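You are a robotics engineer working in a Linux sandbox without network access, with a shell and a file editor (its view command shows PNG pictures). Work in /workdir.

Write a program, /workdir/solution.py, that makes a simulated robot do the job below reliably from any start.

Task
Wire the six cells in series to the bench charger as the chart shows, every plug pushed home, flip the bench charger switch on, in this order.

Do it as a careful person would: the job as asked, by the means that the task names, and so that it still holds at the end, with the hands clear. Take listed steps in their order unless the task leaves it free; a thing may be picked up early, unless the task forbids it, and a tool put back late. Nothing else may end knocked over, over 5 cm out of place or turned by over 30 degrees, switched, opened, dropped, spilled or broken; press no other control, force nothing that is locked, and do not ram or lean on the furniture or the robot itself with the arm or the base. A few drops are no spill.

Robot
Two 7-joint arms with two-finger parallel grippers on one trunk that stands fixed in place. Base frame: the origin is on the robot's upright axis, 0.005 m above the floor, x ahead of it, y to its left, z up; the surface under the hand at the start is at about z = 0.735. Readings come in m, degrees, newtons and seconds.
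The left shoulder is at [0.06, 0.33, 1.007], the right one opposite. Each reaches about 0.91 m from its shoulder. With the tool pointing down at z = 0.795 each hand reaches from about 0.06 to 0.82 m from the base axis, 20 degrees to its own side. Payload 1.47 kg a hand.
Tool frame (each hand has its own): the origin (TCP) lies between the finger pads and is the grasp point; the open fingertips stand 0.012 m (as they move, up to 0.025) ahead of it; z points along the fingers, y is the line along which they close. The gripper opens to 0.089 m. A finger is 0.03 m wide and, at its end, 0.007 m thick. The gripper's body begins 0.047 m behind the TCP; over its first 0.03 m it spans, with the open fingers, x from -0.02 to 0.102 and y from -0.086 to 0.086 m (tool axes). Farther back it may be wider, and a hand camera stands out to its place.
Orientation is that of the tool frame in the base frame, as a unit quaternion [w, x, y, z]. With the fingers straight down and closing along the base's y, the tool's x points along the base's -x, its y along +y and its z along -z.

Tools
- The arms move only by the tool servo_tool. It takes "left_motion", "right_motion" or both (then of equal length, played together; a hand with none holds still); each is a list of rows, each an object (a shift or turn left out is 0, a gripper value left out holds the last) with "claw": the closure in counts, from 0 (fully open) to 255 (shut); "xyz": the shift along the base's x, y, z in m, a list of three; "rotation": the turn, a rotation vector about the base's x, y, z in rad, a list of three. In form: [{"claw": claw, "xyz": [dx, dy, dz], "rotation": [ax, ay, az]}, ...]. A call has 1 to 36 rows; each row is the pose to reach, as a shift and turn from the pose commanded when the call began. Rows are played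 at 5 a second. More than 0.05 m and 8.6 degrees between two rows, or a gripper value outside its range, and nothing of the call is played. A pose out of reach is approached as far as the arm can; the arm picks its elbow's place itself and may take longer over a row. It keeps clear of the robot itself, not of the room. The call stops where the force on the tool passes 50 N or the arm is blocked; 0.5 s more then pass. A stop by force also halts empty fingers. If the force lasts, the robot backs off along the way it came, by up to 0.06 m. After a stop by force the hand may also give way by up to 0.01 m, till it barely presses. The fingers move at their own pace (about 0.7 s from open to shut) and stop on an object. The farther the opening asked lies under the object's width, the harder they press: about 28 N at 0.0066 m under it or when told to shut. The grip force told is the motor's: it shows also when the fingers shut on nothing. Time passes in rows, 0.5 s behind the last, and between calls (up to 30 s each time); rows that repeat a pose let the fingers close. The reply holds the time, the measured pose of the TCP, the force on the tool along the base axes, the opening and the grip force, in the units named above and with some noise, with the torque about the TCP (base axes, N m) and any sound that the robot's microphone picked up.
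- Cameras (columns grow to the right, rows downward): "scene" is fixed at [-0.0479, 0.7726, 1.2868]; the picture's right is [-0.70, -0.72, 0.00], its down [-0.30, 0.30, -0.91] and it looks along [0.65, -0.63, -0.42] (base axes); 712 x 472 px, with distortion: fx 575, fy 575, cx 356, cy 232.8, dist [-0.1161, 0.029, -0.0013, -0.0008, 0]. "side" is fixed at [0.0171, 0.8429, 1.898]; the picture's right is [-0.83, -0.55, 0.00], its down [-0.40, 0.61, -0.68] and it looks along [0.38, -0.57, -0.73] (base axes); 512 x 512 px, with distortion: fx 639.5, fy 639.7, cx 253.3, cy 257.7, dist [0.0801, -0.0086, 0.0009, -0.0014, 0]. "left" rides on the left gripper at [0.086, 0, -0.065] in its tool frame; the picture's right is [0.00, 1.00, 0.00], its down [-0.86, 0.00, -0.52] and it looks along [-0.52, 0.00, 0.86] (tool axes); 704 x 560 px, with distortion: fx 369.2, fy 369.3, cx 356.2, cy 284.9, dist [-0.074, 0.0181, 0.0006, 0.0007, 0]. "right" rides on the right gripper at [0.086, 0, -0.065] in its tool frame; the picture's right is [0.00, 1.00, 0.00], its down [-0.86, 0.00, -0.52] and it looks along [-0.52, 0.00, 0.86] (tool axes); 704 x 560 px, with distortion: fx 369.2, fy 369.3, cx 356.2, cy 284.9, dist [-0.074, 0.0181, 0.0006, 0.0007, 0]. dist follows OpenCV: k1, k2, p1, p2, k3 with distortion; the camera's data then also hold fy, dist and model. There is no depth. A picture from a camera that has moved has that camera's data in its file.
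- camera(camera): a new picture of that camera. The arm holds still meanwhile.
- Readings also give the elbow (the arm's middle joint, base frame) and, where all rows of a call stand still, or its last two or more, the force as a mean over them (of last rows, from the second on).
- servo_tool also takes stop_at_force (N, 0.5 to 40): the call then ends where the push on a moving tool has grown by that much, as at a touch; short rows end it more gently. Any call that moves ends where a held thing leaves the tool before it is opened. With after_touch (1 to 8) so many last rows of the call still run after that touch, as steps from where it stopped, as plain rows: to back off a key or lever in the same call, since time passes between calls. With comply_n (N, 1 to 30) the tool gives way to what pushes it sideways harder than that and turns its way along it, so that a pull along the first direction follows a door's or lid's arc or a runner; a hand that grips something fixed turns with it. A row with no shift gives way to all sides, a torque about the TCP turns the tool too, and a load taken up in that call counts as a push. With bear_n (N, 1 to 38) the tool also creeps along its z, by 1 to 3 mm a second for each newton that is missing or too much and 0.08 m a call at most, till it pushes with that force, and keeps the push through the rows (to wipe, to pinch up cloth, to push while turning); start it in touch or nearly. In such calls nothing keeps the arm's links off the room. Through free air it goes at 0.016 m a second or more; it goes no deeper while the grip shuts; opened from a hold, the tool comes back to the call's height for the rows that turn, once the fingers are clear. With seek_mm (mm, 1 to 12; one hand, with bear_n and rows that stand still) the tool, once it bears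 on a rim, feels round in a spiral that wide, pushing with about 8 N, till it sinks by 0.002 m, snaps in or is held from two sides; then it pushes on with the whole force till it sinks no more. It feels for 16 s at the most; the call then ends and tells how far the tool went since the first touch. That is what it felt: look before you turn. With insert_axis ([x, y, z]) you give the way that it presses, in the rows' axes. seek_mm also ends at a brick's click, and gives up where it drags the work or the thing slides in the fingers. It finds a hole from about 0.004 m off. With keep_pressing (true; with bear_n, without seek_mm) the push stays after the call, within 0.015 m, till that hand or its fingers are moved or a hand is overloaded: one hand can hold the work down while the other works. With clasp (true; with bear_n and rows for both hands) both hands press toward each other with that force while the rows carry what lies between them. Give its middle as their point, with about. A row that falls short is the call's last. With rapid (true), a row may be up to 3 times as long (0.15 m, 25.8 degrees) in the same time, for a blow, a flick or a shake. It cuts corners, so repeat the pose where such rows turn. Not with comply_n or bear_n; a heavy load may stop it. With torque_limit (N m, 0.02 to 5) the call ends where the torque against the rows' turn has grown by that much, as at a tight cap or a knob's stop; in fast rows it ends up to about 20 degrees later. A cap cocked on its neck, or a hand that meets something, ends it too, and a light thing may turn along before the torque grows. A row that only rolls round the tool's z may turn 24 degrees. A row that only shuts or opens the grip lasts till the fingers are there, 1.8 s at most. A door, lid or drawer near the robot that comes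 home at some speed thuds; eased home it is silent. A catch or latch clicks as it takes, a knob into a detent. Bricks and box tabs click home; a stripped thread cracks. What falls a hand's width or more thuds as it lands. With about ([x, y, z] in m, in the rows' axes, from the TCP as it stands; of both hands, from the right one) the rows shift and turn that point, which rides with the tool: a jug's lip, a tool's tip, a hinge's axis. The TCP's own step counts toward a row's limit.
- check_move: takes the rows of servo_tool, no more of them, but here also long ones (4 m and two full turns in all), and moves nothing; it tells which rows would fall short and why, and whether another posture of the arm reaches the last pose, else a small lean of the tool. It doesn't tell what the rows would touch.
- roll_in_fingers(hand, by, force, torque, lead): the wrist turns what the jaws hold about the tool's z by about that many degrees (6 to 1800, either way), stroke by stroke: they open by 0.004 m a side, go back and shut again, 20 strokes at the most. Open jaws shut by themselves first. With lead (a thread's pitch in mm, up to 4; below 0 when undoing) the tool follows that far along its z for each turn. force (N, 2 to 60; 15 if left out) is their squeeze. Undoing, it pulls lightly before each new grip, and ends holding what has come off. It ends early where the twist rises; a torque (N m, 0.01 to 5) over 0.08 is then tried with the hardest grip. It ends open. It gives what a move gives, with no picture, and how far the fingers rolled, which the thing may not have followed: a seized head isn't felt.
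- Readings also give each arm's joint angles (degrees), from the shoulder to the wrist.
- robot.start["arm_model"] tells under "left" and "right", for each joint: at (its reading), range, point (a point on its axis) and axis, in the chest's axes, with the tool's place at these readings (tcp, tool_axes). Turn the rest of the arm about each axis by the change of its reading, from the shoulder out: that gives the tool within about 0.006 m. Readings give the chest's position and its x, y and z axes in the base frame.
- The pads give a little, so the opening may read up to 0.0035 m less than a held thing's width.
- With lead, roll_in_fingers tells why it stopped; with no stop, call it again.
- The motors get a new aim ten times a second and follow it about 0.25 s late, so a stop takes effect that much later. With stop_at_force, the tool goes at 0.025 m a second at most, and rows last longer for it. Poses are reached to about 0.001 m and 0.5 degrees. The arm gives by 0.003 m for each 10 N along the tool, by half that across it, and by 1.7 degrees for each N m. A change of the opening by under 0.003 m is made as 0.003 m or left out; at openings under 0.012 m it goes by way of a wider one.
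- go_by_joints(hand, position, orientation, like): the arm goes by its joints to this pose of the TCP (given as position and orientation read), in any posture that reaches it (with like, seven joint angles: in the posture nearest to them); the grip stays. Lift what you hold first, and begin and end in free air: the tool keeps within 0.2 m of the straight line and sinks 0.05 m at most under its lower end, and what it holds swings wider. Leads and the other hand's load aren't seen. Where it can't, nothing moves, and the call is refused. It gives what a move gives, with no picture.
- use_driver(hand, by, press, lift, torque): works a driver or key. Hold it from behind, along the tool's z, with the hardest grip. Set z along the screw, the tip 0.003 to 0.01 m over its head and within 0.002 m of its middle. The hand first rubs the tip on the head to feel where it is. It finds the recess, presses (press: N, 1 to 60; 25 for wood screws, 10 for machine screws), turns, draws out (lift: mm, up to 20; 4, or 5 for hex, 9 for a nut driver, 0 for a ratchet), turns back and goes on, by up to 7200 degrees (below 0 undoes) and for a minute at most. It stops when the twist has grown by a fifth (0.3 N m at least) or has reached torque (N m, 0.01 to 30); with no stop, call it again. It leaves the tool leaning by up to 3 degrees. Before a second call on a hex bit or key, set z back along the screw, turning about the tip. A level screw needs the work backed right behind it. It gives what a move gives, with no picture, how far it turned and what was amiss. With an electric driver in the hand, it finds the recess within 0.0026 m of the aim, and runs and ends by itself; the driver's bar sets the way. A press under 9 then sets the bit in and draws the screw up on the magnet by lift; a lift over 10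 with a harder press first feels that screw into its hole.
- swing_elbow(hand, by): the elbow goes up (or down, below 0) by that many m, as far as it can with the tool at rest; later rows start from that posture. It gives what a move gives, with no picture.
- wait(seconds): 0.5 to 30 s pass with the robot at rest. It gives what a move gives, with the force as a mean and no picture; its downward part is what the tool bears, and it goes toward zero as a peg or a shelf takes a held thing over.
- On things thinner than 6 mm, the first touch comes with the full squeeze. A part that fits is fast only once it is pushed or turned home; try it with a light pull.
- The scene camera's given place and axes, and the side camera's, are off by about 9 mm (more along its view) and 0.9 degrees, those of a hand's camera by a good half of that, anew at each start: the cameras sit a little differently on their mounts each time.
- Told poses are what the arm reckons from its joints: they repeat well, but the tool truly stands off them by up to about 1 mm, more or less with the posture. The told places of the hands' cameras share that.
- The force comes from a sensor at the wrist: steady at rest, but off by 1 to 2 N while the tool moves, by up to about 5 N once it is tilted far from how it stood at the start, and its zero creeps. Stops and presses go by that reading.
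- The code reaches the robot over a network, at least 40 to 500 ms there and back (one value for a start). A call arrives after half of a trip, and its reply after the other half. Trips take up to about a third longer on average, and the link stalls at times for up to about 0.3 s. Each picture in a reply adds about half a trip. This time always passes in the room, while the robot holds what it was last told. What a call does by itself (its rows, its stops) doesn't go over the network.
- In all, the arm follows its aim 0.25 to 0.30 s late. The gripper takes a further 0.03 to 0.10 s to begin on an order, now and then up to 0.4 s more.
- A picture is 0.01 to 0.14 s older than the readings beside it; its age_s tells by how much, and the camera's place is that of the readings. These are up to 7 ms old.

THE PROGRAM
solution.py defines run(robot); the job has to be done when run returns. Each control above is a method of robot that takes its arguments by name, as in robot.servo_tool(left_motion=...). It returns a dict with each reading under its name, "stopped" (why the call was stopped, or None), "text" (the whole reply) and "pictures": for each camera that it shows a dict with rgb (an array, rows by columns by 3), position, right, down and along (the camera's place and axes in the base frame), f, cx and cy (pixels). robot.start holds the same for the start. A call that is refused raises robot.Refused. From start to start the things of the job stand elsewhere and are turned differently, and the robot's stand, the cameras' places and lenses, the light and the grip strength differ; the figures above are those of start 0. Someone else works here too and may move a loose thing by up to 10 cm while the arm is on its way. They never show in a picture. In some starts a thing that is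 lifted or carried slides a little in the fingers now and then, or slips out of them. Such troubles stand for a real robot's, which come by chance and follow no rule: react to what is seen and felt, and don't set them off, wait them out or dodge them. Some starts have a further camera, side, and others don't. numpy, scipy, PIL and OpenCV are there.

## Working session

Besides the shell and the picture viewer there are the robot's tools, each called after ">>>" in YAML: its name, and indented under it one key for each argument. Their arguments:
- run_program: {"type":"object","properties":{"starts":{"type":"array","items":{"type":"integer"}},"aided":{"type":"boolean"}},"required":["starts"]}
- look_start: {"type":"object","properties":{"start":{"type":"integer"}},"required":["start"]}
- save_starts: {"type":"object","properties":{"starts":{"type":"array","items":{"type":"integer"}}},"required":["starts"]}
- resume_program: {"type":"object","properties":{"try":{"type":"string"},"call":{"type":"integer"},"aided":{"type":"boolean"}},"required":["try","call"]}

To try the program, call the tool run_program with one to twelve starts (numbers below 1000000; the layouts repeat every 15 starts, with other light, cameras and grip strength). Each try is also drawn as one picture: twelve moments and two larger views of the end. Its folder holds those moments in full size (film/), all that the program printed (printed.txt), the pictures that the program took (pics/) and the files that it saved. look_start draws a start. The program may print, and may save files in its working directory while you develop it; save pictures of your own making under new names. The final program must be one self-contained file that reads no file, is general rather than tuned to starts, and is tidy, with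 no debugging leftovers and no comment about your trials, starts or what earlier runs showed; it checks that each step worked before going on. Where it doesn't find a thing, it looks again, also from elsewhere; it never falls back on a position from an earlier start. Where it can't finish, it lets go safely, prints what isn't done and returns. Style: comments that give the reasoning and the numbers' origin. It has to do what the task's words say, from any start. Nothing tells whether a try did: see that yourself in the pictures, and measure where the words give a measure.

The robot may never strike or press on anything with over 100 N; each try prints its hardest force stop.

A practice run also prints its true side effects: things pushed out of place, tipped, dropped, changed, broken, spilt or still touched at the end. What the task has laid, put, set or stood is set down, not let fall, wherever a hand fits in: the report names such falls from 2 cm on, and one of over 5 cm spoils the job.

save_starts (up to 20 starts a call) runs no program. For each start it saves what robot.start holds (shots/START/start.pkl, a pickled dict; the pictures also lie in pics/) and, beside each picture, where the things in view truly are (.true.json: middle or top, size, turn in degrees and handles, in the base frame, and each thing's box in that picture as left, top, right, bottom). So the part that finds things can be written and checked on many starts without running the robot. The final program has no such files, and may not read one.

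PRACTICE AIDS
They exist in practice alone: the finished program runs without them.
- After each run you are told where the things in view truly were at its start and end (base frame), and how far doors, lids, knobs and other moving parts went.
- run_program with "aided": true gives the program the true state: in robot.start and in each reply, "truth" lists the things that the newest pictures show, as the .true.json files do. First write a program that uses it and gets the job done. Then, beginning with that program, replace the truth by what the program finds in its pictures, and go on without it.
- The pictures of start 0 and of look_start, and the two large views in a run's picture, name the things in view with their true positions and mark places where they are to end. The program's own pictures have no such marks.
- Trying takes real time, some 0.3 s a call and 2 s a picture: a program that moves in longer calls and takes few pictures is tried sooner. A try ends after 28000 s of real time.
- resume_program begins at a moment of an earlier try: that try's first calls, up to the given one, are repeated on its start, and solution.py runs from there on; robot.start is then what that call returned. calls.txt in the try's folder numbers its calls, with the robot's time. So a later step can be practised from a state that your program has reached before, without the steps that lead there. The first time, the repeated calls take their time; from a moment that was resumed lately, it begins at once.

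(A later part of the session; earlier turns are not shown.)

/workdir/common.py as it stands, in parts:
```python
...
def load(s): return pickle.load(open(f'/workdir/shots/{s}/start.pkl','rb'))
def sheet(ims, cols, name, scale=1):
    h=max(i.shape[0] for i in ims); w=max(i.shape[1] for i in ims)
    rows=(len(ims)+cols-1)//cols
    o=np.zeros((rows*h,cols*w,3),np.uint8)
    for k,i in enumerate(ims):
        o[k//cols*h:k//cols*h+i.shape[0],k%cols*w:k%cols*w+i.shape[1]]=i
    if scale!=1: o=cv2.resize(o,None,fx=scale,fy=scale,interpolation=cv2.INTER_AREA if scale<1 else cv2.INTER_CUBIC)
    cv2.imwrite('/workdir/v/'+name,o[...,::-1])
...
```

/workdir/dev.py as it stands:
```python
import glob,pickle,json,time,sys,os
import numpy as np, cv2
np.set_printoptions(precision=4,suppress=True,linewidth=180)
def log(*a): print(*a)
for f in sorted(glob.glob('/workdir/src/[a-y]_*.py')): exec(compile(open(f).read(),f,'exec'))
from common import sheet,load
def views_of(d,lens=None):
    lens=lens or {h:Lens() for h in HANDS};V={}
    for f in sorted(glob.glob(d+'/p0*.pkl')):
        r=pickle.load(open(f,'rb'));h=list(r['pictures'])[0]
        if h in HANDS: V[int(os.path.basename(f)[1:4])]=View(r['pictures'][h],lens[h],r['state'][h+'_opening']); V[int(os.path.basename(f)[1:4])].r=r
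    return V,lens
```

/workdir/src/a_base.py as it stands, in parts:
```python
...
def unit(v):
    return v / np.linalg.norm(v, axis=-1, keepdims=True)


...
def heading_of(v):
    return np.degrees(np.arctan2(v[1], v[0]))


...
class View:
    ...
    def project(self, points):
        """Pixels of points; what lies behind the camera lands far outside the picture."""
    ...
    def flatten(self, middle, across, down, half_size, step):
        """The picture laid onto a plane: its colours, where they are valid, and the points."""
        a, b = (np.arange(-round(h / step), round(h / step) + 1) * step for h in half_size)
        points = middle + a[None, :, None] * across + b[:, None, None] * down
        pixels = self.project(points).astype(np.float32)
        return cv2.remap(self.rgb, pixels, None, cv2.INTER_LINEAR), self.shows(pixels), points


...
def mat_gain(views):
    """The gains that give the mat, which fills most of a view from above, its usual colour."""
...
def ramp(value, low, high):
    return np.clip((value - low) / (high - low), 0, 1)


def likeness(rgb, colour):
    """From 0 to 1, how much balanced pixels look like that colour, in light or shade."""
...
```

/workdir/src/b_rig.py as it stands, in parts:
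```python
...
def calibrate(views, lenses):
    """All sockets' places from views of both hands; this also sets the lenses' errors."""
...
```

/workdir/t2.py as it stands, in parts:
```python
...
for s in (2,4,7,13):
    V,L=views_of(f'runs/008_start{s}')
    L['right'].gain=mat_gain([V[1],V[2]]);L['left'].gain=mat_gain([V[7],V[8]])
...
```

View /workdir/v/a.png

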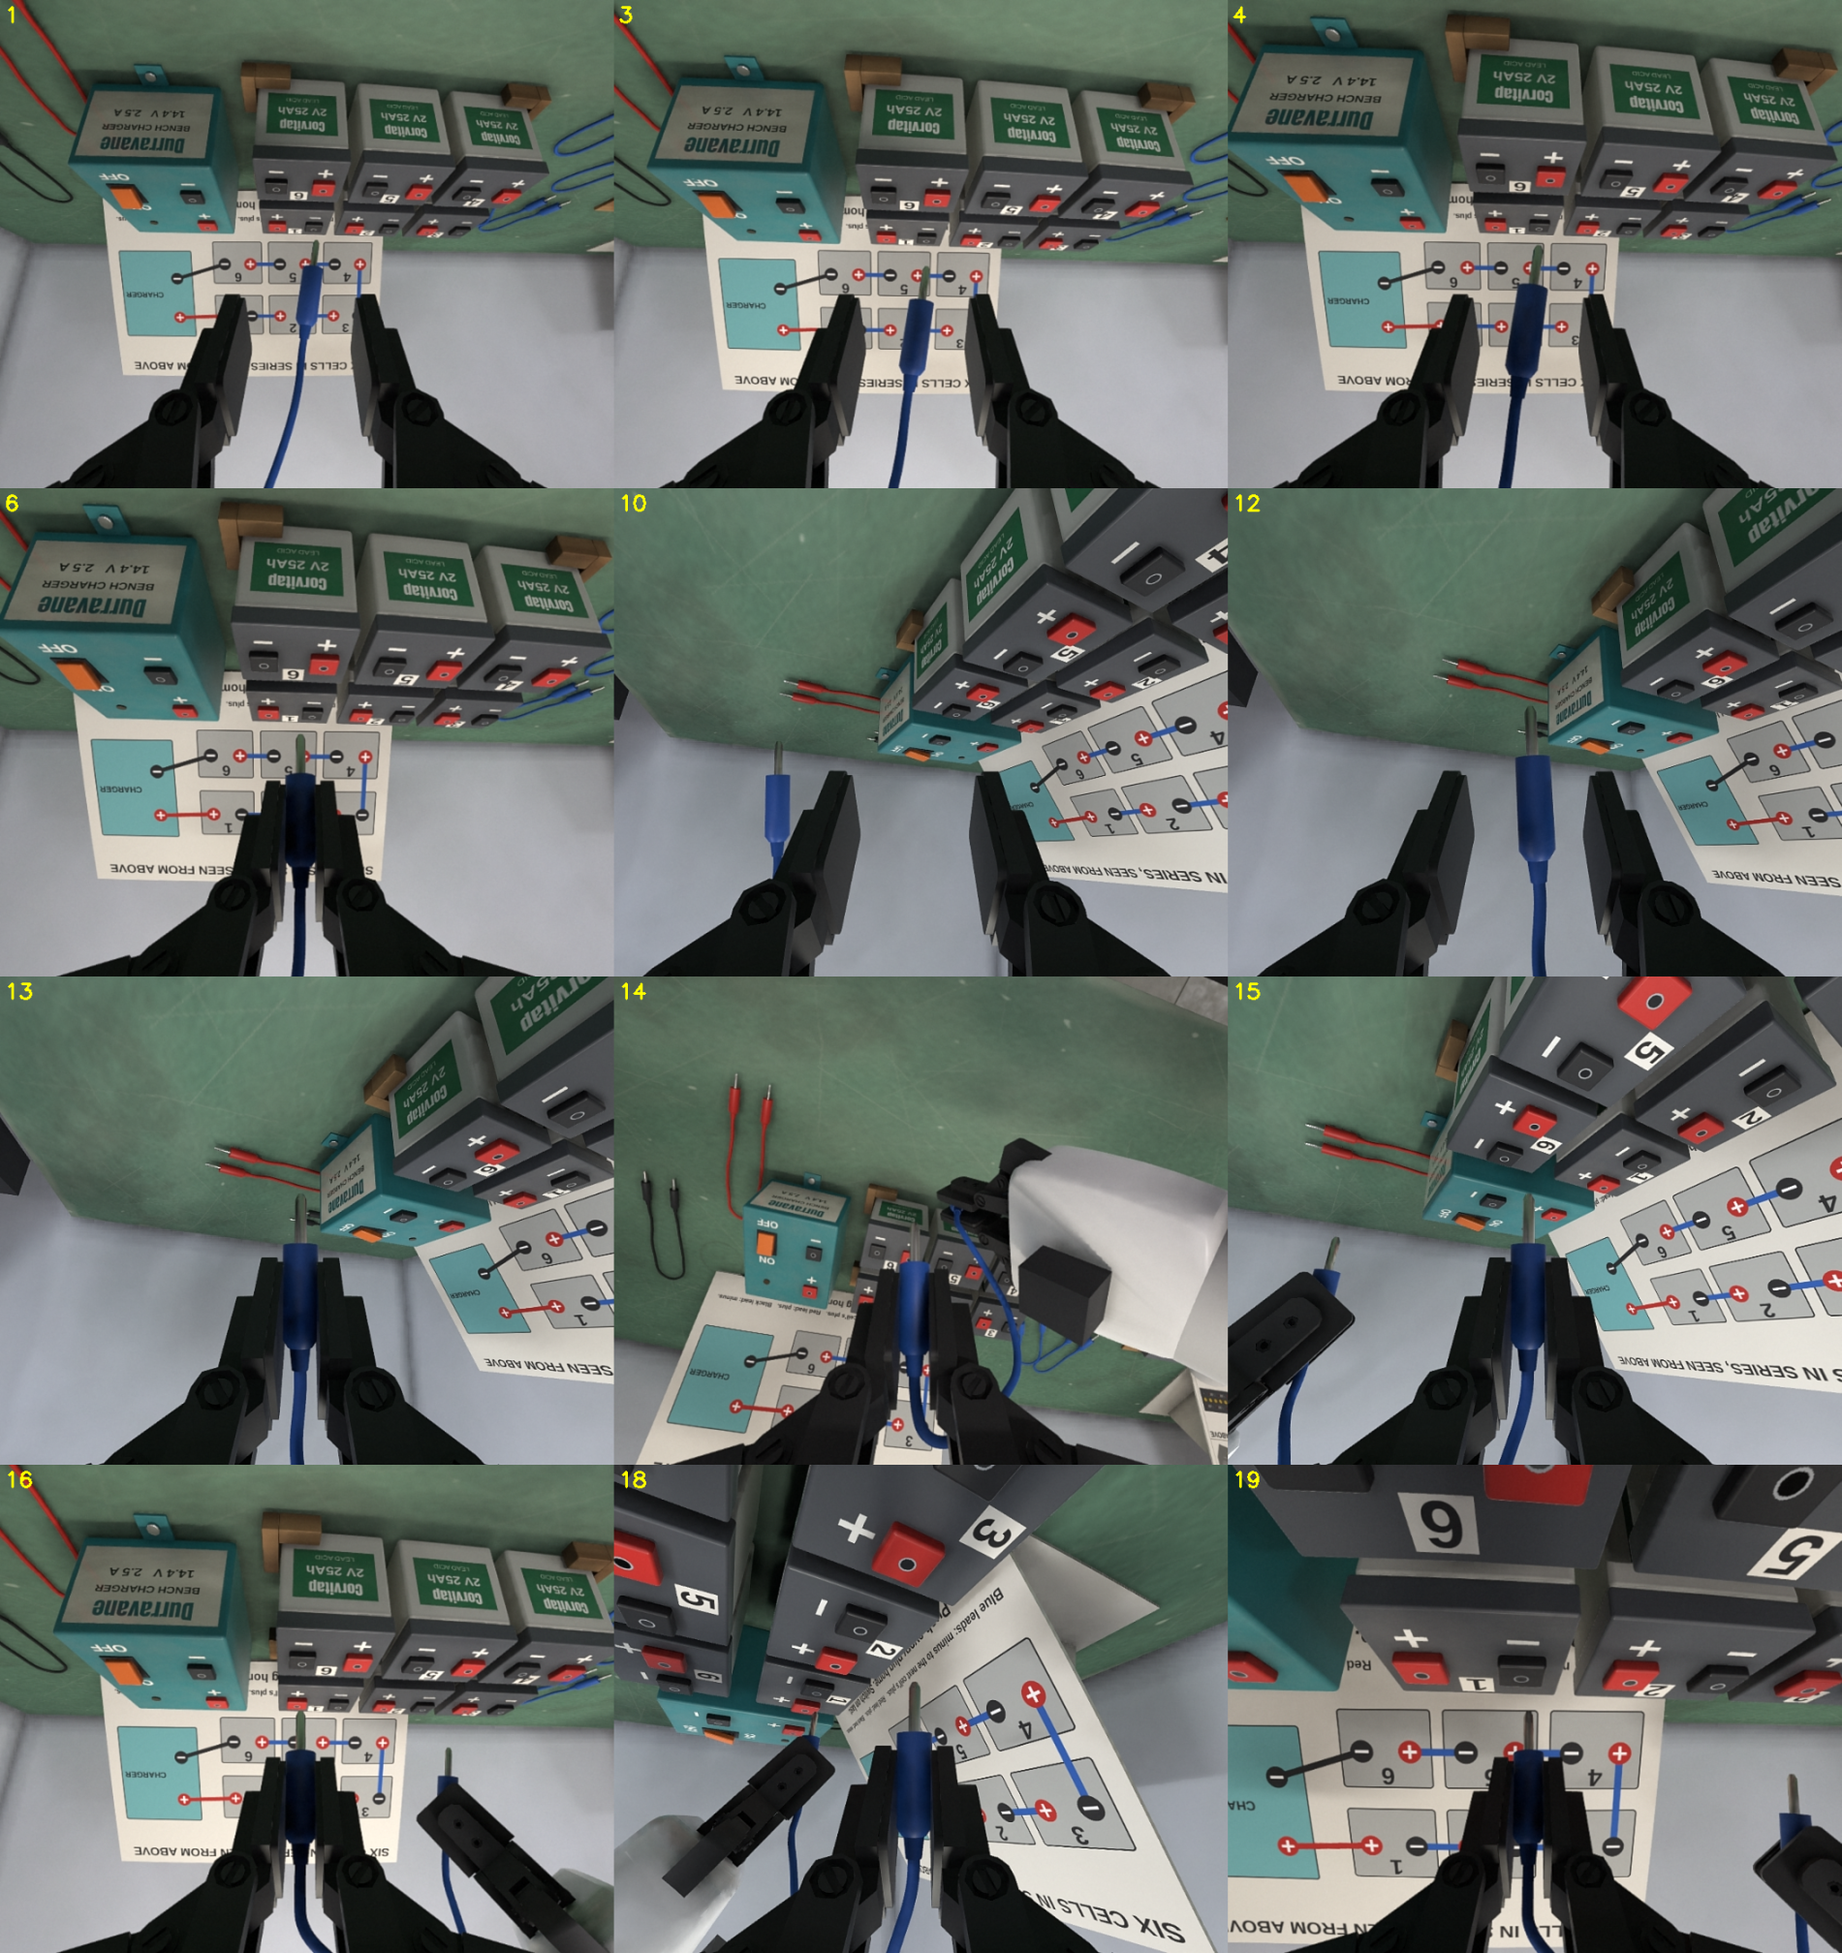

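```bash
cd /workdir && ls runs/005_start0/pics | head -12; cat runs/005_start0/pics/001_right.json 2>/dev/null; python - <<'E'
from dev import *
S=load(0)
for h in HANDS:
    m=S['arm_model'][h]; print(h,{k:v for k,v in m.items()})
print([k for k in S])
import json
for s in range(15):
    T={}
    for f in glob.glob(f'shots/{s}/pics/*.true.json'):
        j=json.load(open(f))
        for t in (j if isinstance(j,list) else j['things']):
            if 'plug' in t['name']: T[tuple(t['centre'])]=t
    print(s,[ (k[0],k[1]) for k in sorted(T)])
print(t)
E
```

```text
000_left.json
000_left.png
000_right.json
000_right.png
000_scene.json
000_scene.png
000_side.json
000_side.png
011_right.json
011_right.png
012_left.json
012_left.png
right {'at': [35.74, -8.4, 2.29, 89.89, 0.19, 98.35, -142.1], 'range': [[-175.0, 175.0], [-116.0, 118.0], [-175.0, 175.0], [-3.0, 181.0], [-175.0, 175.0], [-95.0, 178.0], [-175.0, 175.0]], 'point': [[0.06, -0.33, 0.0], [0.06, -0.33, 0.0], [0.0253, -0.355, 0.2899], [0.0662, -0.323, 0.2975], [0.3236, -0.1209, 0.4248], [0.3236, -0.1209, 0.4248], [0.3838, -0.0741, 0.328]], 'axis': [[0.0, 0.0, 1.0], [-0.5841, 0.8117, 0.0], [-0.1185, -0.0853, 0.9893], [-0.6157, 0.7879, -0.0058], [0.7788, 0.6096, 0.1478], [-0.6161, 0.7877, -0.0025], [0.0037, -0.0003, -1.0]], 'slides': [False, False, False, False, False, False, False], 'tcp': [0.3844, -0.0741, 0.1782], 'tool_axes': [[-1.0, -0.0023, -0.0037], [-0.0023, 1.0, -0.0003], [0.0037, -0.0003, -1.0]]}
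left {'at': [54.01, -32.85, -18.33, 110.8, -9.86, 100.51, -143.48], 'range': [[-175.0, 175.0], [-116.0, 118.0], [-175.0, 175.0], [-3.0, 181.0], [-175.0, 175.0], [-95.0, 178.0], [-175.0, 175.0]], 'point': [[0.06, 0.33, 0.0], [0.06, 0.33, 0.0], [-0.0334, 0.4586, 0.2462], [0.0046, 0.4344, 0.2732], [0.2717, 0.2527, 0.4109], [0.2717, 0.2527, 0.4109], [0.3326, 0.2072, 0.3139]], 'axis': [[0.0, 0.0, -1.0], [0.8091, 0.5877, 0.0], [0.3187, -0.4388, -0.8401], [0.6128, 0.7716, -0.1705], [-0.7891, 0.5863, -0.1829], [0.5967, 0.8024, -0.0022], [0.001, 0.002, 1.0]], 'slides': [False, False, False, False, False, False, False], 'tcp': [0.3324, 0.2068, 0.1641], 'tool_axes': [[-1.0, 0.0021, 0.001], [0.0021, 1.0, -0.002], [-0.001, -0.002, -1.0]]}
['stopped', 'text', 't', 'left_position', 'left_orientation', 'left_force', 'left_torque', 'left_opening', 'left_finger_force', 'left_joint angles', 'left_elbow', 'right_position', 'right_orientation', 'right_force', 'right_torque', 'right_opening', 'right_finger_force', 'right_joint angles', 'right_elbow', 'chest position', 'chest axes', 'pictures', 'arm_model']
0 [(0.391, 0.184), (0.409, 0.222), (0.501, 0.363), (0.517, 0.402), (0.591, 0.447), (0.612, 0.484), (0.732, 0.326), (0.748, 0.288), (0.748, 0.405), (0.763, 0.444)]
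1 [(0.446, 0.224), (0.464, 0.262), (0.474, 0.361), (0.484, 0.402), (0.556, 0.311), (0.565, 0.352), (0.703, 0.361), (0.727, 0.395), (0.735, 0.257), (0.741, 0.216)]
2 [(0.484, 0.36), (0.497, 0.4), (0.556, 0.286), (0.563, 0.245), (0.669, 0.4), (0.693, 0.434), (0.728, 0.239), (0.747, 0.277), (0.772, 0.372), (0.785, 0.332)]
3 [(0.482, 0.204), (0.482, 0.407), (0.5, 0.369), (0.501, 0.241), (0.59, 0.329), (0.601, 0.289), (0.707, 0.351), (0.731, 0.385), (0.756, 0.207), (0.774, 0.245)]
4 [(0.43, 0.371), (0.434, 0.413), (0.587, 0.211), (0.607, 0.248), (0.616, 0.296), (0.624, 0.337), (0.712, 0.199), (0.717, 0.363), (0.723, 0.322), (0.725, 0.238)]
5 [(0.411, 0.368), (0.422, 0.484), (0.424, 0.328), (0.439, 0.446), (0.579, 0.299), (0.583, 0.341), (0.696, 0.4), (0.712, 0.439), (0.742, 0.311), (0.759, 0.273)]
6 [(0.398, 0.285), (0.417, 0.322), (0.418, 0.411), (0.42, 0.453), (0.558, 0.352), (0.563, 0.393), (0.706, 0.365), (0.708, 0.323), (0.776, 0.404), (0.776, 0.446)]
7 [(0.445, 0.293), (0.45, 0.367), (0.469, 0.397), (0.475, 0.26), (0.492, 0.095), (0.515, 0.06), (0.714, 0.207), (0.719, 0.166), (0.768, 0.321), (0.783, 0.282)]
8 [(0.471, 0.337), (0.479, 0.378), (0.489, 0.228), (0.496, 0.269), (0.611, 0.367), (0.629, 0.329), (0.71, 0.26), (0.717, 0.301), (0.743, 0.407), (0.764, 0.371)]
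9 [(0.413, 0.388), (0.424, 0.429), (0.482, 0.135), (0.496, 0.174), (0.551, 0.352), (0.582, 0.324), (0.685, 0.43), (0.716, 0.401), (0.751, 0.305), (0.772, 0.269)]
10 [(0.416, 0.438), (0.417, 0.48), (0.468, 0.324), (0.469, 0.282), (0.5, 0.553), (0.509, 0.512), (0.694, 0.368), (0.695, 0.41), (0.706, 0.478), (0.713, 0.52)]
11 [(0.421, 0.257), (0.432, 0.216), (0.442, 0.366), (0.464, 0.401), (0.564, 0.36), (0.565, 0.318), (0.728, 0.213), (0.733, 0.255), (0.779, 0.352), (0.797, 0.314)]
12 [(0.588, 0.309), (0.59, 0.434), (0.591, 0.351), (0.595, 0.393), (0.604, 0.239), (0.627, 0.204), (0.726, 0.232), (0.731, 0.274), (0.77, 0.365), (0.787, 0.327)]
13 [(0.483, 0.182), (0.487, 0.224), (0.505, 0.367), (0.518, 0.327), (0.581, 0.245), (0.603, 0.281), (0.756, 0.305), (0.758, 0.263), (0.78, 0.194), (0.79, 0.153)]
14 [(0.418, 0.085), (0.423, 0.127), (0.436, 0.3), (0.458, 0.263), (0.58, 0.348), (0.581, 0.39), (0.675, 0.233), (0.675, 0.275), (0.749, 0.221), (0.771, 0.257)]
{'name': 'red lead', 'centre': [0.639, -0.31, 0.748], 'corners': [[0.552, -0.312, 0.752], [0.565, -0.352, 0.752], [0.71, -0.302, 0.748], [0.701, -0.275, 0.748]], 'top_z': 0.752, 'box': [15, 294, 40, 310]}
```

```bash
cd /workdir && cat > src/c_plugs.py <<'E'
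# ------------------------------------------------------------------- plugs

# A plug's outline, measured in close pictures: its radius against the distance
# from the body's face. In turn: pin, body, cone, sleeve and cable.
PROFILE = np.array([(-18, 1.0), (-16, 1.6), (-9, 1.9), (-0.01, 1.6), (0, 6), (30, 6), (33.5, 3.75),
                    (40, 2.65), (40.01, 2.1)]).T / 1000
PIN, BODY, RADIUS = 0.018, 0.030, 0.006


class Plug:
    """A plug's pose: the middle of its body's face, and the unit vector toward its cable."""

    def __init__(self, face, tail, score=0.0):
        self.face, self.tail, self.score = np.asarray(face, float), unit(np.asarray(tail, float)), score

    def at(self, distance):
        return self.face + np.multiply.outer(distance, self.tail)

    @property
    def middle(self):
        return self.at(BODY / 2)

    def placed(self, position, axes):
        """From a tool's frame into the base frame."""
        return Plug(position + axes @ self.face, axes @ self.tail, self.score)

    def within(self, position, axes):
        """From the base frame into a tool's frame."""
        return Plug((self.face - position) @ axes, self.tail @ axes, self.score)

    def __repr__(self):  #dev
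        return f"Plug({self.face.round(4)}, {self.tail.round(3)}, {self.score:.2f})"  #dev


def stencil(angle, step):
    """Weights that sum to 1 over a plug's coloured shape and to -1 over a band around it."""
    n = round(0.033 / step)
    down, across = np.mgrid[-n:n + 1, -n:n + 1] * step
    cos, sin = np.cos(np.radians(angle)), np.sin(np.radians(angle))
    along, aside = down * cos + across * sin + BODY / 2, np.abs(across * cos - down * sin)
    outside = np.maximum(aside - np.interp(np.maximum(along, 0), *PROFILE), -along)
    # The middle counts less, since a bare cable fills that too.
    shape = ramp(-outside, 0, 0.001) * (along < 0.044) * np.where((aside < 0.002) & (along < BODY), 0.5, 1)
    band = ramp(outside, 0.0002, 0.0012) * ramp(-outside, -0.0045, -0.0035) * (along < 0.044)
    return (shape / shape.sum() - band / band.sum()).astype(np.float32)


def plugs_on_plane(view, colour, middle, across, down, half_size, angles, step=0.001, least=0.5):
    """What looks like a plug lying in that plane, best first; angles count from down to across."""
    rgb, valid, points = view.flatten(middle, across, down, half_size, step)
    like = np.where(valid, likeness(rgb, colour), 0.3).astype(np.float32)
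    best, best_angle = np.zeros_like(like), np.zeros_like(like)
    for angle in angles:
        match = cv2.filter2D(like, -1, stencil(angle, step), borderType=cv2.BORDER_CONSTANT)
        best_angle[match > best] = angle
        best = np.maximum(best, match)
    peaks = (best > least) & valid & (best == ndimage.maximum_filter(best, round(0.016 / step)))
    found = []
    for point, angle, score in zip(points[peaks], np.radians(best_angle[peaks]), best[peaks]):
        tail = down * np.cos(angle) + across * np.sin(angle)
        found.append(Plug(point - tail * BODY / 2, tail, score))
    return sorted(found, key=lambda plug: -plug.score)
E
cat > t3.py <<'E'
from dev import *
I=[]
for s in (2,4,7,13):
    V,L=views_of(f'runs/008_start{s}')
    L['right'].gain=mat_gain([V[1],V[2]]);L['left'].gain=mat_gain([V[7],V[8]])
    L['right'].told_place=np.array([.0869,.0002,-.0645]);L['left'].told_place=np.array([.0867,.0011,-.0652])
    S=calibrate([V[k] for k in (1,3,4,5,6,8,9,10,11,12)],list(L.values()));r=Rig(S)
    for k,c,y in ((2,'red',-0.3),(2,'black',-0.3),(8,'blue',0.3)):
        t=time.time();v=V[k]
        P=plugs_on_plane(v,c,np.array([0.58,y,r.bench+0.006]),Y,X,(0.3,0.28),range(0,360,8),least=0.35)
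        print(s,c,'%.1f'%(time.time()-t),[(round(float(p.score),2),round(heading_of(p.tail))) for p in P])
        o=np.dstack([(likeness(v.rgb,c)*255).astype(np.uint8)]*3)
        for p in P:
            a,b=v.project(p.at(np.array([0,0.03]))).astype(int);cv2.line(o,a,b,(255,0,0),1);cv2.putText(o,'%d'%(p.score*100),a+[0,12],0,0.4,(255,255,0))
        I.append(o)
sheet(I,3,'a.png',0.85)
E
python t3.py
```

```text
rings [12, 13, 11, 14, 12, 6, 14, 14, 11, 12] rms [0.06, 0.14, 0.07, 0.17, 0.14, 0.06, 0.39, 0.16, 0.1, 0.08]
2 red 0.5 [(0.95, 0), (0.94, 0), (0.5, -8), (0.41, -160), (0.4, 176), (0.4, 176), (0.4, 0), (0.39, 8), (0.39, 0), (0.38, -168), (0.38, -168), (0.38, 176), (0.38, 0)]
2 black 0.5 [(0.78, 168), (0.7, 8), (0.65, 0), (0.65, 8), (0.62, 176), (0.61, -80), (0.59, 176), (0.52, 176), (0.52, -80), (0.52, 176), (0.51, 0), (0.51, 0), (0.51, -16), (0.51, -104), (0.51, 88), (0.49, 112), (0.49, 104), (0.48, -16), (0.48, -16), (0.47, -8), (0.47, -24), (0.44, 144), (0.44, 0), (0.44, -8), (0.44, 176), (0.43, 160), (0.43, 152), (0.41, 160), (0.41, 152), (0.41, 168), (0.41, 152), (0.4, -176), (0.38, -176), (0.37, 168)]
2 blue 0.5 [(0.91, -16), (0.91, -16), (0.9, 16), (0.89, -24), (0.88, -24), (0.87, 8), (0.86, 8), (0.84, -32), (0.84, -40), (0.77, 16)]
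rings [14, 14, 12, 13, 13, 4, 14, 13, 13, 12] rms [0.15, 0.08, 0.08, 0.09, 0.15, 0.03, 0.07, 0.1, 0.14, 0.11]
4 red 0.5 [(0.98, 0), (0.96, 0), (0.53, 96), (0.47, 0), (0.46, -88), (0.44, 8), (0.43, 168), (0.43, 0), (0.42, 176), (0.42, 176), (0.42, 0), (0.41, -168), (0.39, 176), (0.39, -96), (0.38, 0), (0.37, -168), (0.36, -160)]
4 black 0.5 [(0.78, 16), (0.77, 16), (0.72, 0), (0.68, -176), (0.67, -176), (0.67, 0), (0.66, 0), (0.63, -176), (0.62, 0), (0.56, -80), (0.5, -176), (0.49, -80), (0.47, 96), (0.47, -8), (0.46, 0), (0.46, 176), (0.46, -72), (0.45, -72), (0.44, 112), (0.44, 120), (0.44, 176), (0.43, 0), (0.41, 176), (0.4, 176), (0.38, -160), (0.38, 8), (0.38, 16), (0.38, 32), (0.37, 24), (0.36, -152)]
4 blue 0.5 [(0.94, 8), (0.92, -8), (0.92, -8), (0.91, -16), (0.89, -24), (0.88, -24), (0.88, -8), (0.87, -8), (0.83, 8), (0.83, -16), (0.39, -176), (0.39, -8), (0.38, 176), (0.37, -168), (0.37, 176), (0.37, -160), (0.37, -176), (0.36, -168), (0.36, 136), (0.36, -176)]
rings [14, 14, 11, 13, 14, 4, 13, 13, 13, 11] rms [0.12, 0.12, 0.05, 0.13, 0.15, 0.07, 0.07, 0.09, 0.11, 0.11]
7 red 0.5 [(0.97, 0), (0.96, 0), (0.53, 88), (0.49, -96), (0.49, -24), (0.48, 0), (0.42, -96), (0.4, 176), (0.39, 0), (0.39, 176), (0.39, 0), (0.38, -160), (0.38, 16), (0.38, -168), (0.37, -176), (0.37, 0), (0.37, -176), (0.37, 8)]
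7 black 0.5 [(0.9, 0), (0.9, 0), (0.72, 0), (0.7, 176), (0.67, 0), (0.58, 0), (0.58, 168), (0.56, -72), (0.55, 176), (0.54, 104), (0.53, -72), (0.5, 0), (0.49, 0), (0.49, 0), (0.45, 0), (0.45, 0), (0.44, 176), (0.43, -168), (0.43, -168), (0.42, 0), (0.42, -96), (0.42, -8), (0.41, -176), (0.41, -88), (0.41, -176), (0.41, 96), (0.4, 0), (0.4, -8), (0.4, 168), (0.39, -176), (0.39, 176), (0.39, 8), (0.39, 176), (0.38, 128), (0.38, 8), (0.37, 176), (0.36, 0), (0.36, 0), (0.36, 0)]
7 blue 0.5 [(0.91, -40), (0.9, 8), (0.9, 8), (0.9, 24), (0.9, -40), (0.88, 24), (0.87, 32), (0.87, 40), (0.76, -144), (0.35, -32)]
rings [13, 14, 12, 13, 14, 4, 13, 13, 12, 10] rms [0.13, 0.21, 0.08, 0.24, 0.44, 0.38, 0.21, 0.08, 0.2, 0.13]
13 red 0.5 [(0.91, -32), (0.9, -40), (0.51, 176), (0.51, -96), (0.5, 88), (0.47, -96), (0.43, -48), (0.43, -40), (0.43, 176), (0.43, 144), (0.43, -8), (0.42, 136), (0.42, -96), (0.42, 136), (0.41, 152), (0.4, 144), (0.4, -56), (0.39, -40), (0.39, -96), (0.38, 160), (0.38, 136), (0.37, -40)]
13 black 0.5 [(0.79, 176), (0.76, 0), (0.72, 176), (0.7, 16), (0.66, 176), (0.64, 16), (0.62, 176), (0.62, -8), (0.6, 176), (0.59, 0), (0.59, 176), (0.58, 0), (0.57, -8), (0.57, 168), (0.57, -8), (0.54, 0), (0.52, -104), (0.52, 96), (0.52, -16), (0.52, -8), (0.51, 88), (0.5, -88), (0.48, -72), (0.48, -80), (0.48, 112), (0.46, -104), (0.44, 0), (0.44, -104), (0.44, -8), (0.41, -168), (0.4, -152), (0.39, -8), (0.39, -168), (0.39, -160), (0.38, 24), (0.38, 168), (0.37, -160), (0.36, 8), (0.35, 168)]
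13 blue 0.5 [(0.9, 16), (0.9, 16), (0.89, -32), (0.88, 16), (0.88, 16), (0.87, -32), (0.87, 0), (0.86, -8), (0.85, 0), (0.35, -160)]
```

View /workdir/v/a.png

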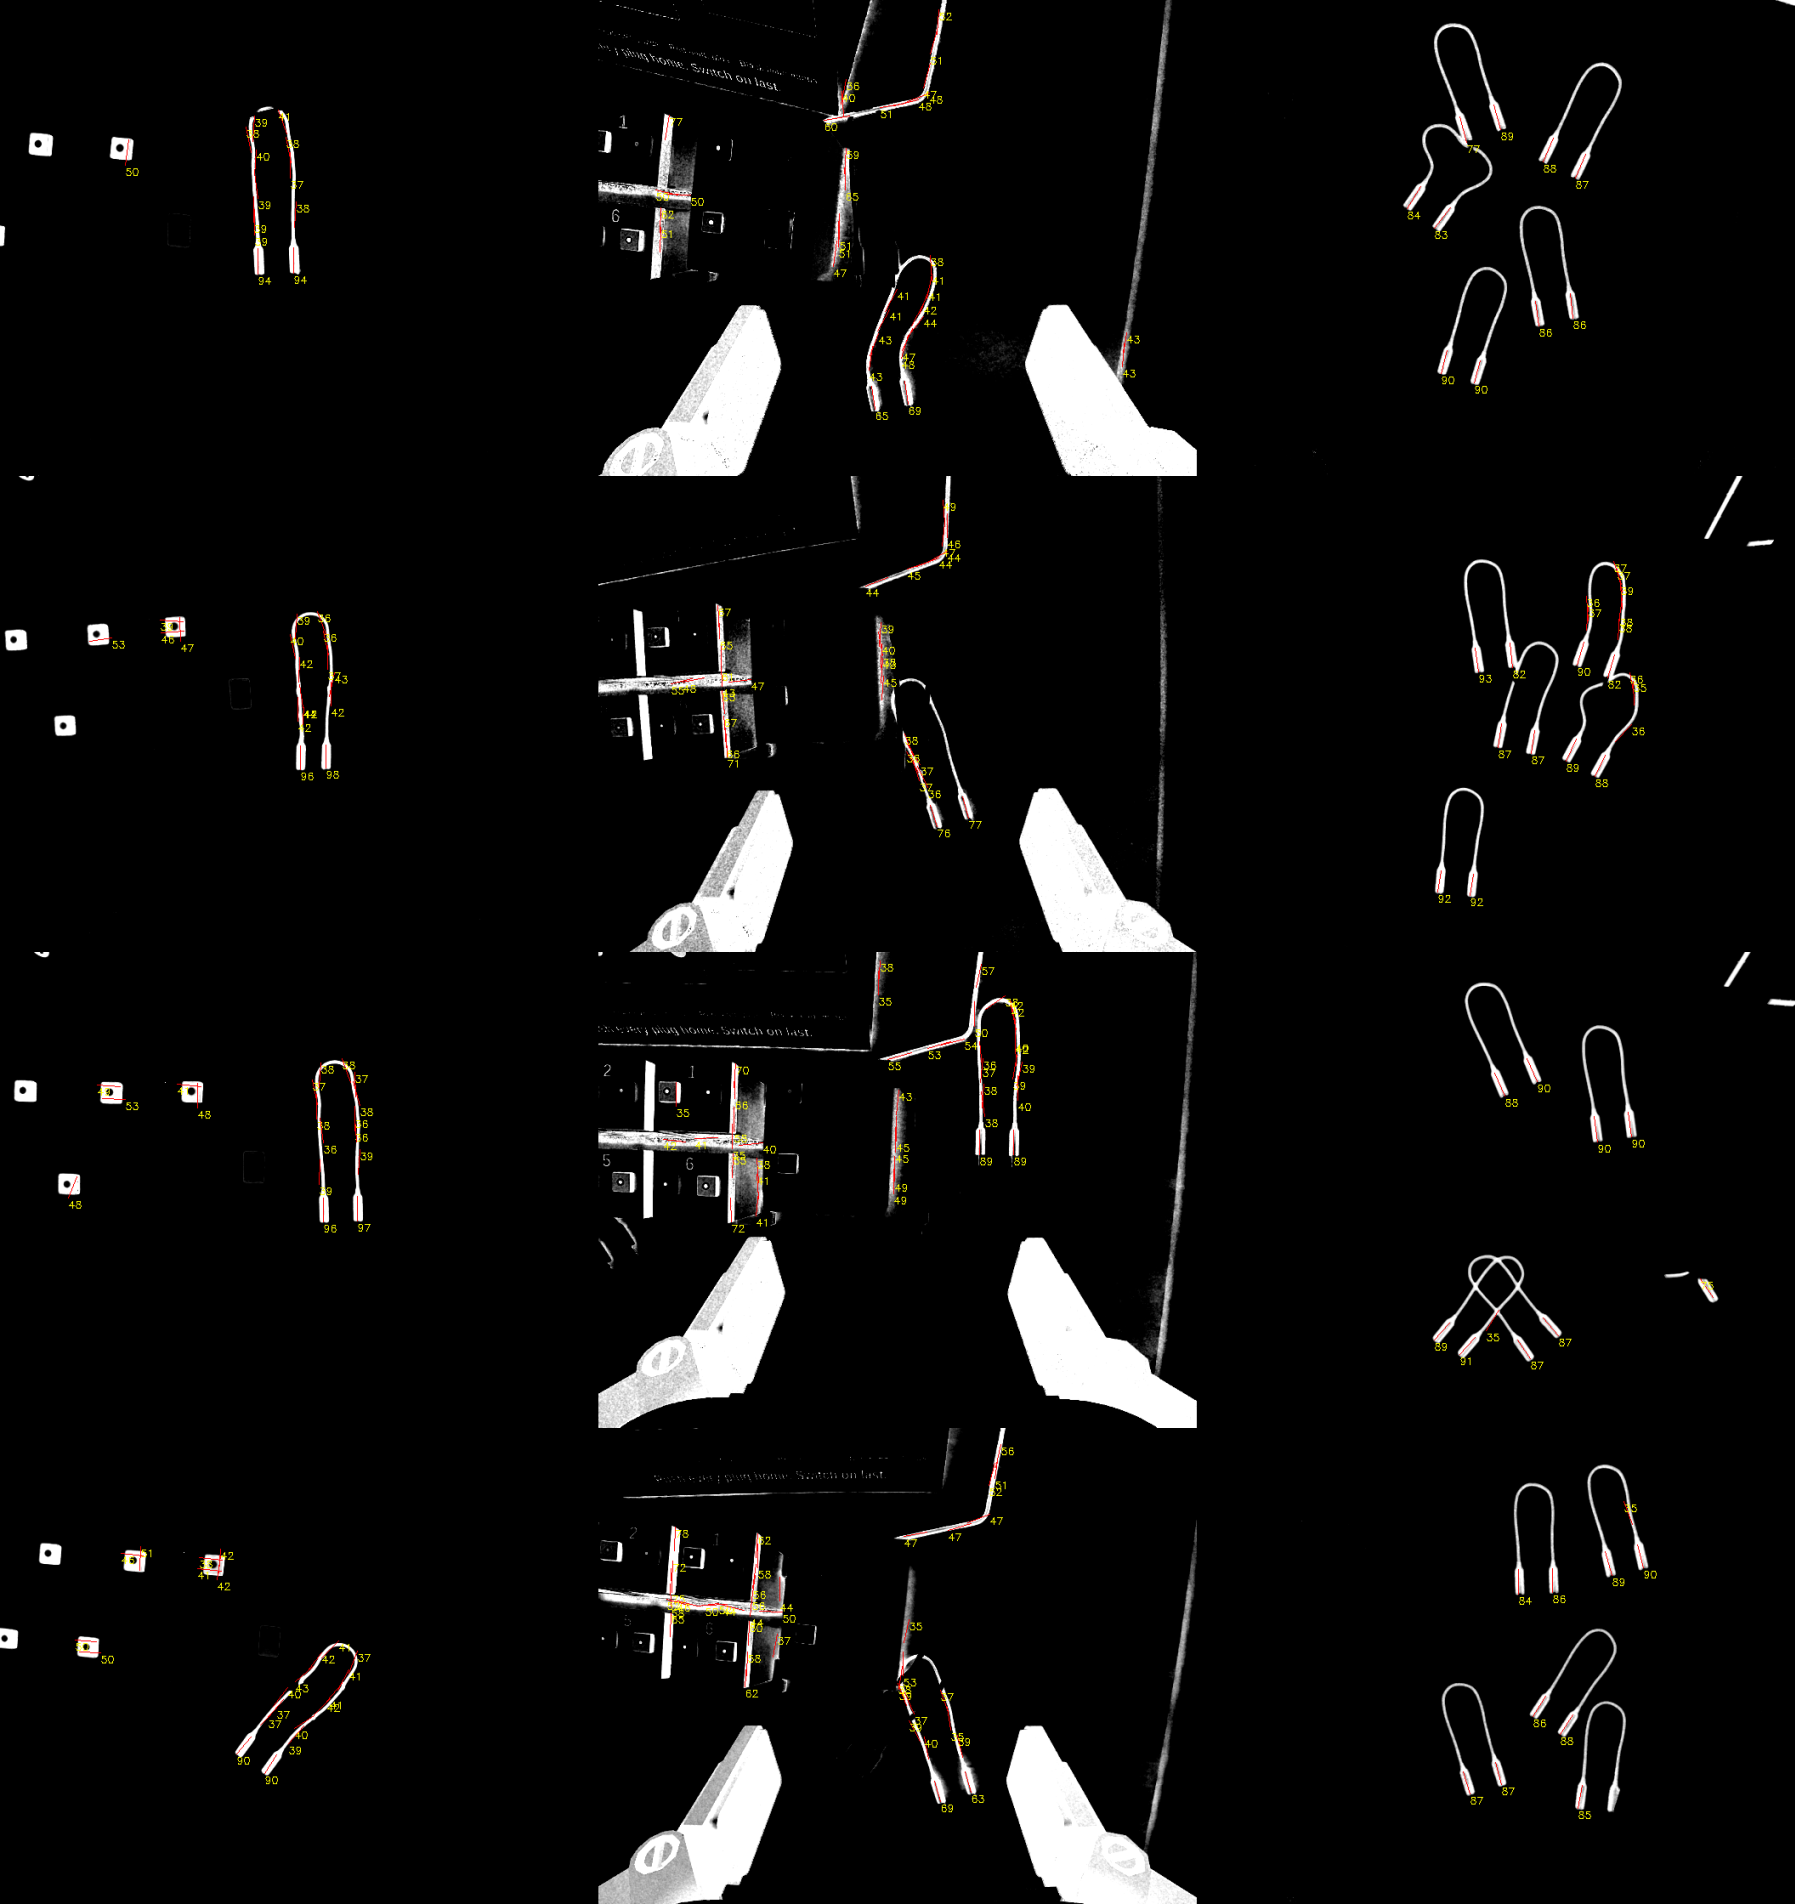

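```bash
cd /workdir && cat > t4.py <<'E'
from dev import *
I=[]
for s,(u,v0) in {2:(343,465),4:(412,392),7:(470,222),13:(418,425)}.items():
    V,L=views_of(f'runs/008_start{s}')
    L['right'].gain=mat_gain([V[1],V[2]]);print(s,L['right'].gain)
    r=V[2].rgb
    print(r[v0-2:v0+3,u-32:u-8].mean(0).T.astype(int))
    I.append((r[v0-40:v0+40,u-50:u+50]*2).clip(0,255).astype(np.uint8))
sheet(I,4,'a.png',4)
E
python t4.py
```

```text
2 [0.9888 1.0172 0.9596]
[[ 90  85  84  83  85  75  37  45  54  61  65  59  46  35  31  28  24  33  48  54  52  58  64  68]
 [113 108 106 104 103  89  45  50  58  64  67  61  49  38  35  31  31  42  60  68  66  74  82  87]
 [ 94  90  88  87  87  76  40  48  57  62  66  60  48  37  34  30  28  37  49  56  54  60  68  72]]
4 [1.0115 1.0631 1.0106]
[[ 85  84  81  79  75  73  59  40  40  47  60  68  62  49  41  32  29  38  48  53  54  56  59  62]
 [109 107 103 101  98  92  73  48  42  49  62  71  65  51  43  35  33  44  58  67  69  73  78  82]
 [ 90  87  83  81  79  76  61  42  40  48  59  68  62  49  41  33  31  39  49  55  58  61  63  67]]
7 [1.0864 1.1569 1.1446]
[[ 86  83  80  78  78  62  32  29  34  43  55  66  60  47  39  34  37  61  77  73  72  74  75  75]
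 [110 107 103  99  97  77  39  32  37  44  57  68  63  48  41  37  44  76  97  97  95  97  98  99]
 [ 88  86  83  81  80  64  33  29  35  43  55  67  61  48  39  36  40  67  82  77  76  79  79  80]]
13 [1.0115 1.0536 1.    ]
[[76 73 72 69 67 65 63 51 37 39 47 54 55 48 39 32 29 28 34 41 43 46 48 51]
 [97 95 92 88 86 83 79 62 44 43 51 57 58 50 41 35 32 32 41 52 57 62 64 68]
 [82 80 78 75 72 70 68 56 41 42 50 56 56 49 41 35 32 32 39 45 48 51 54 56]]
```

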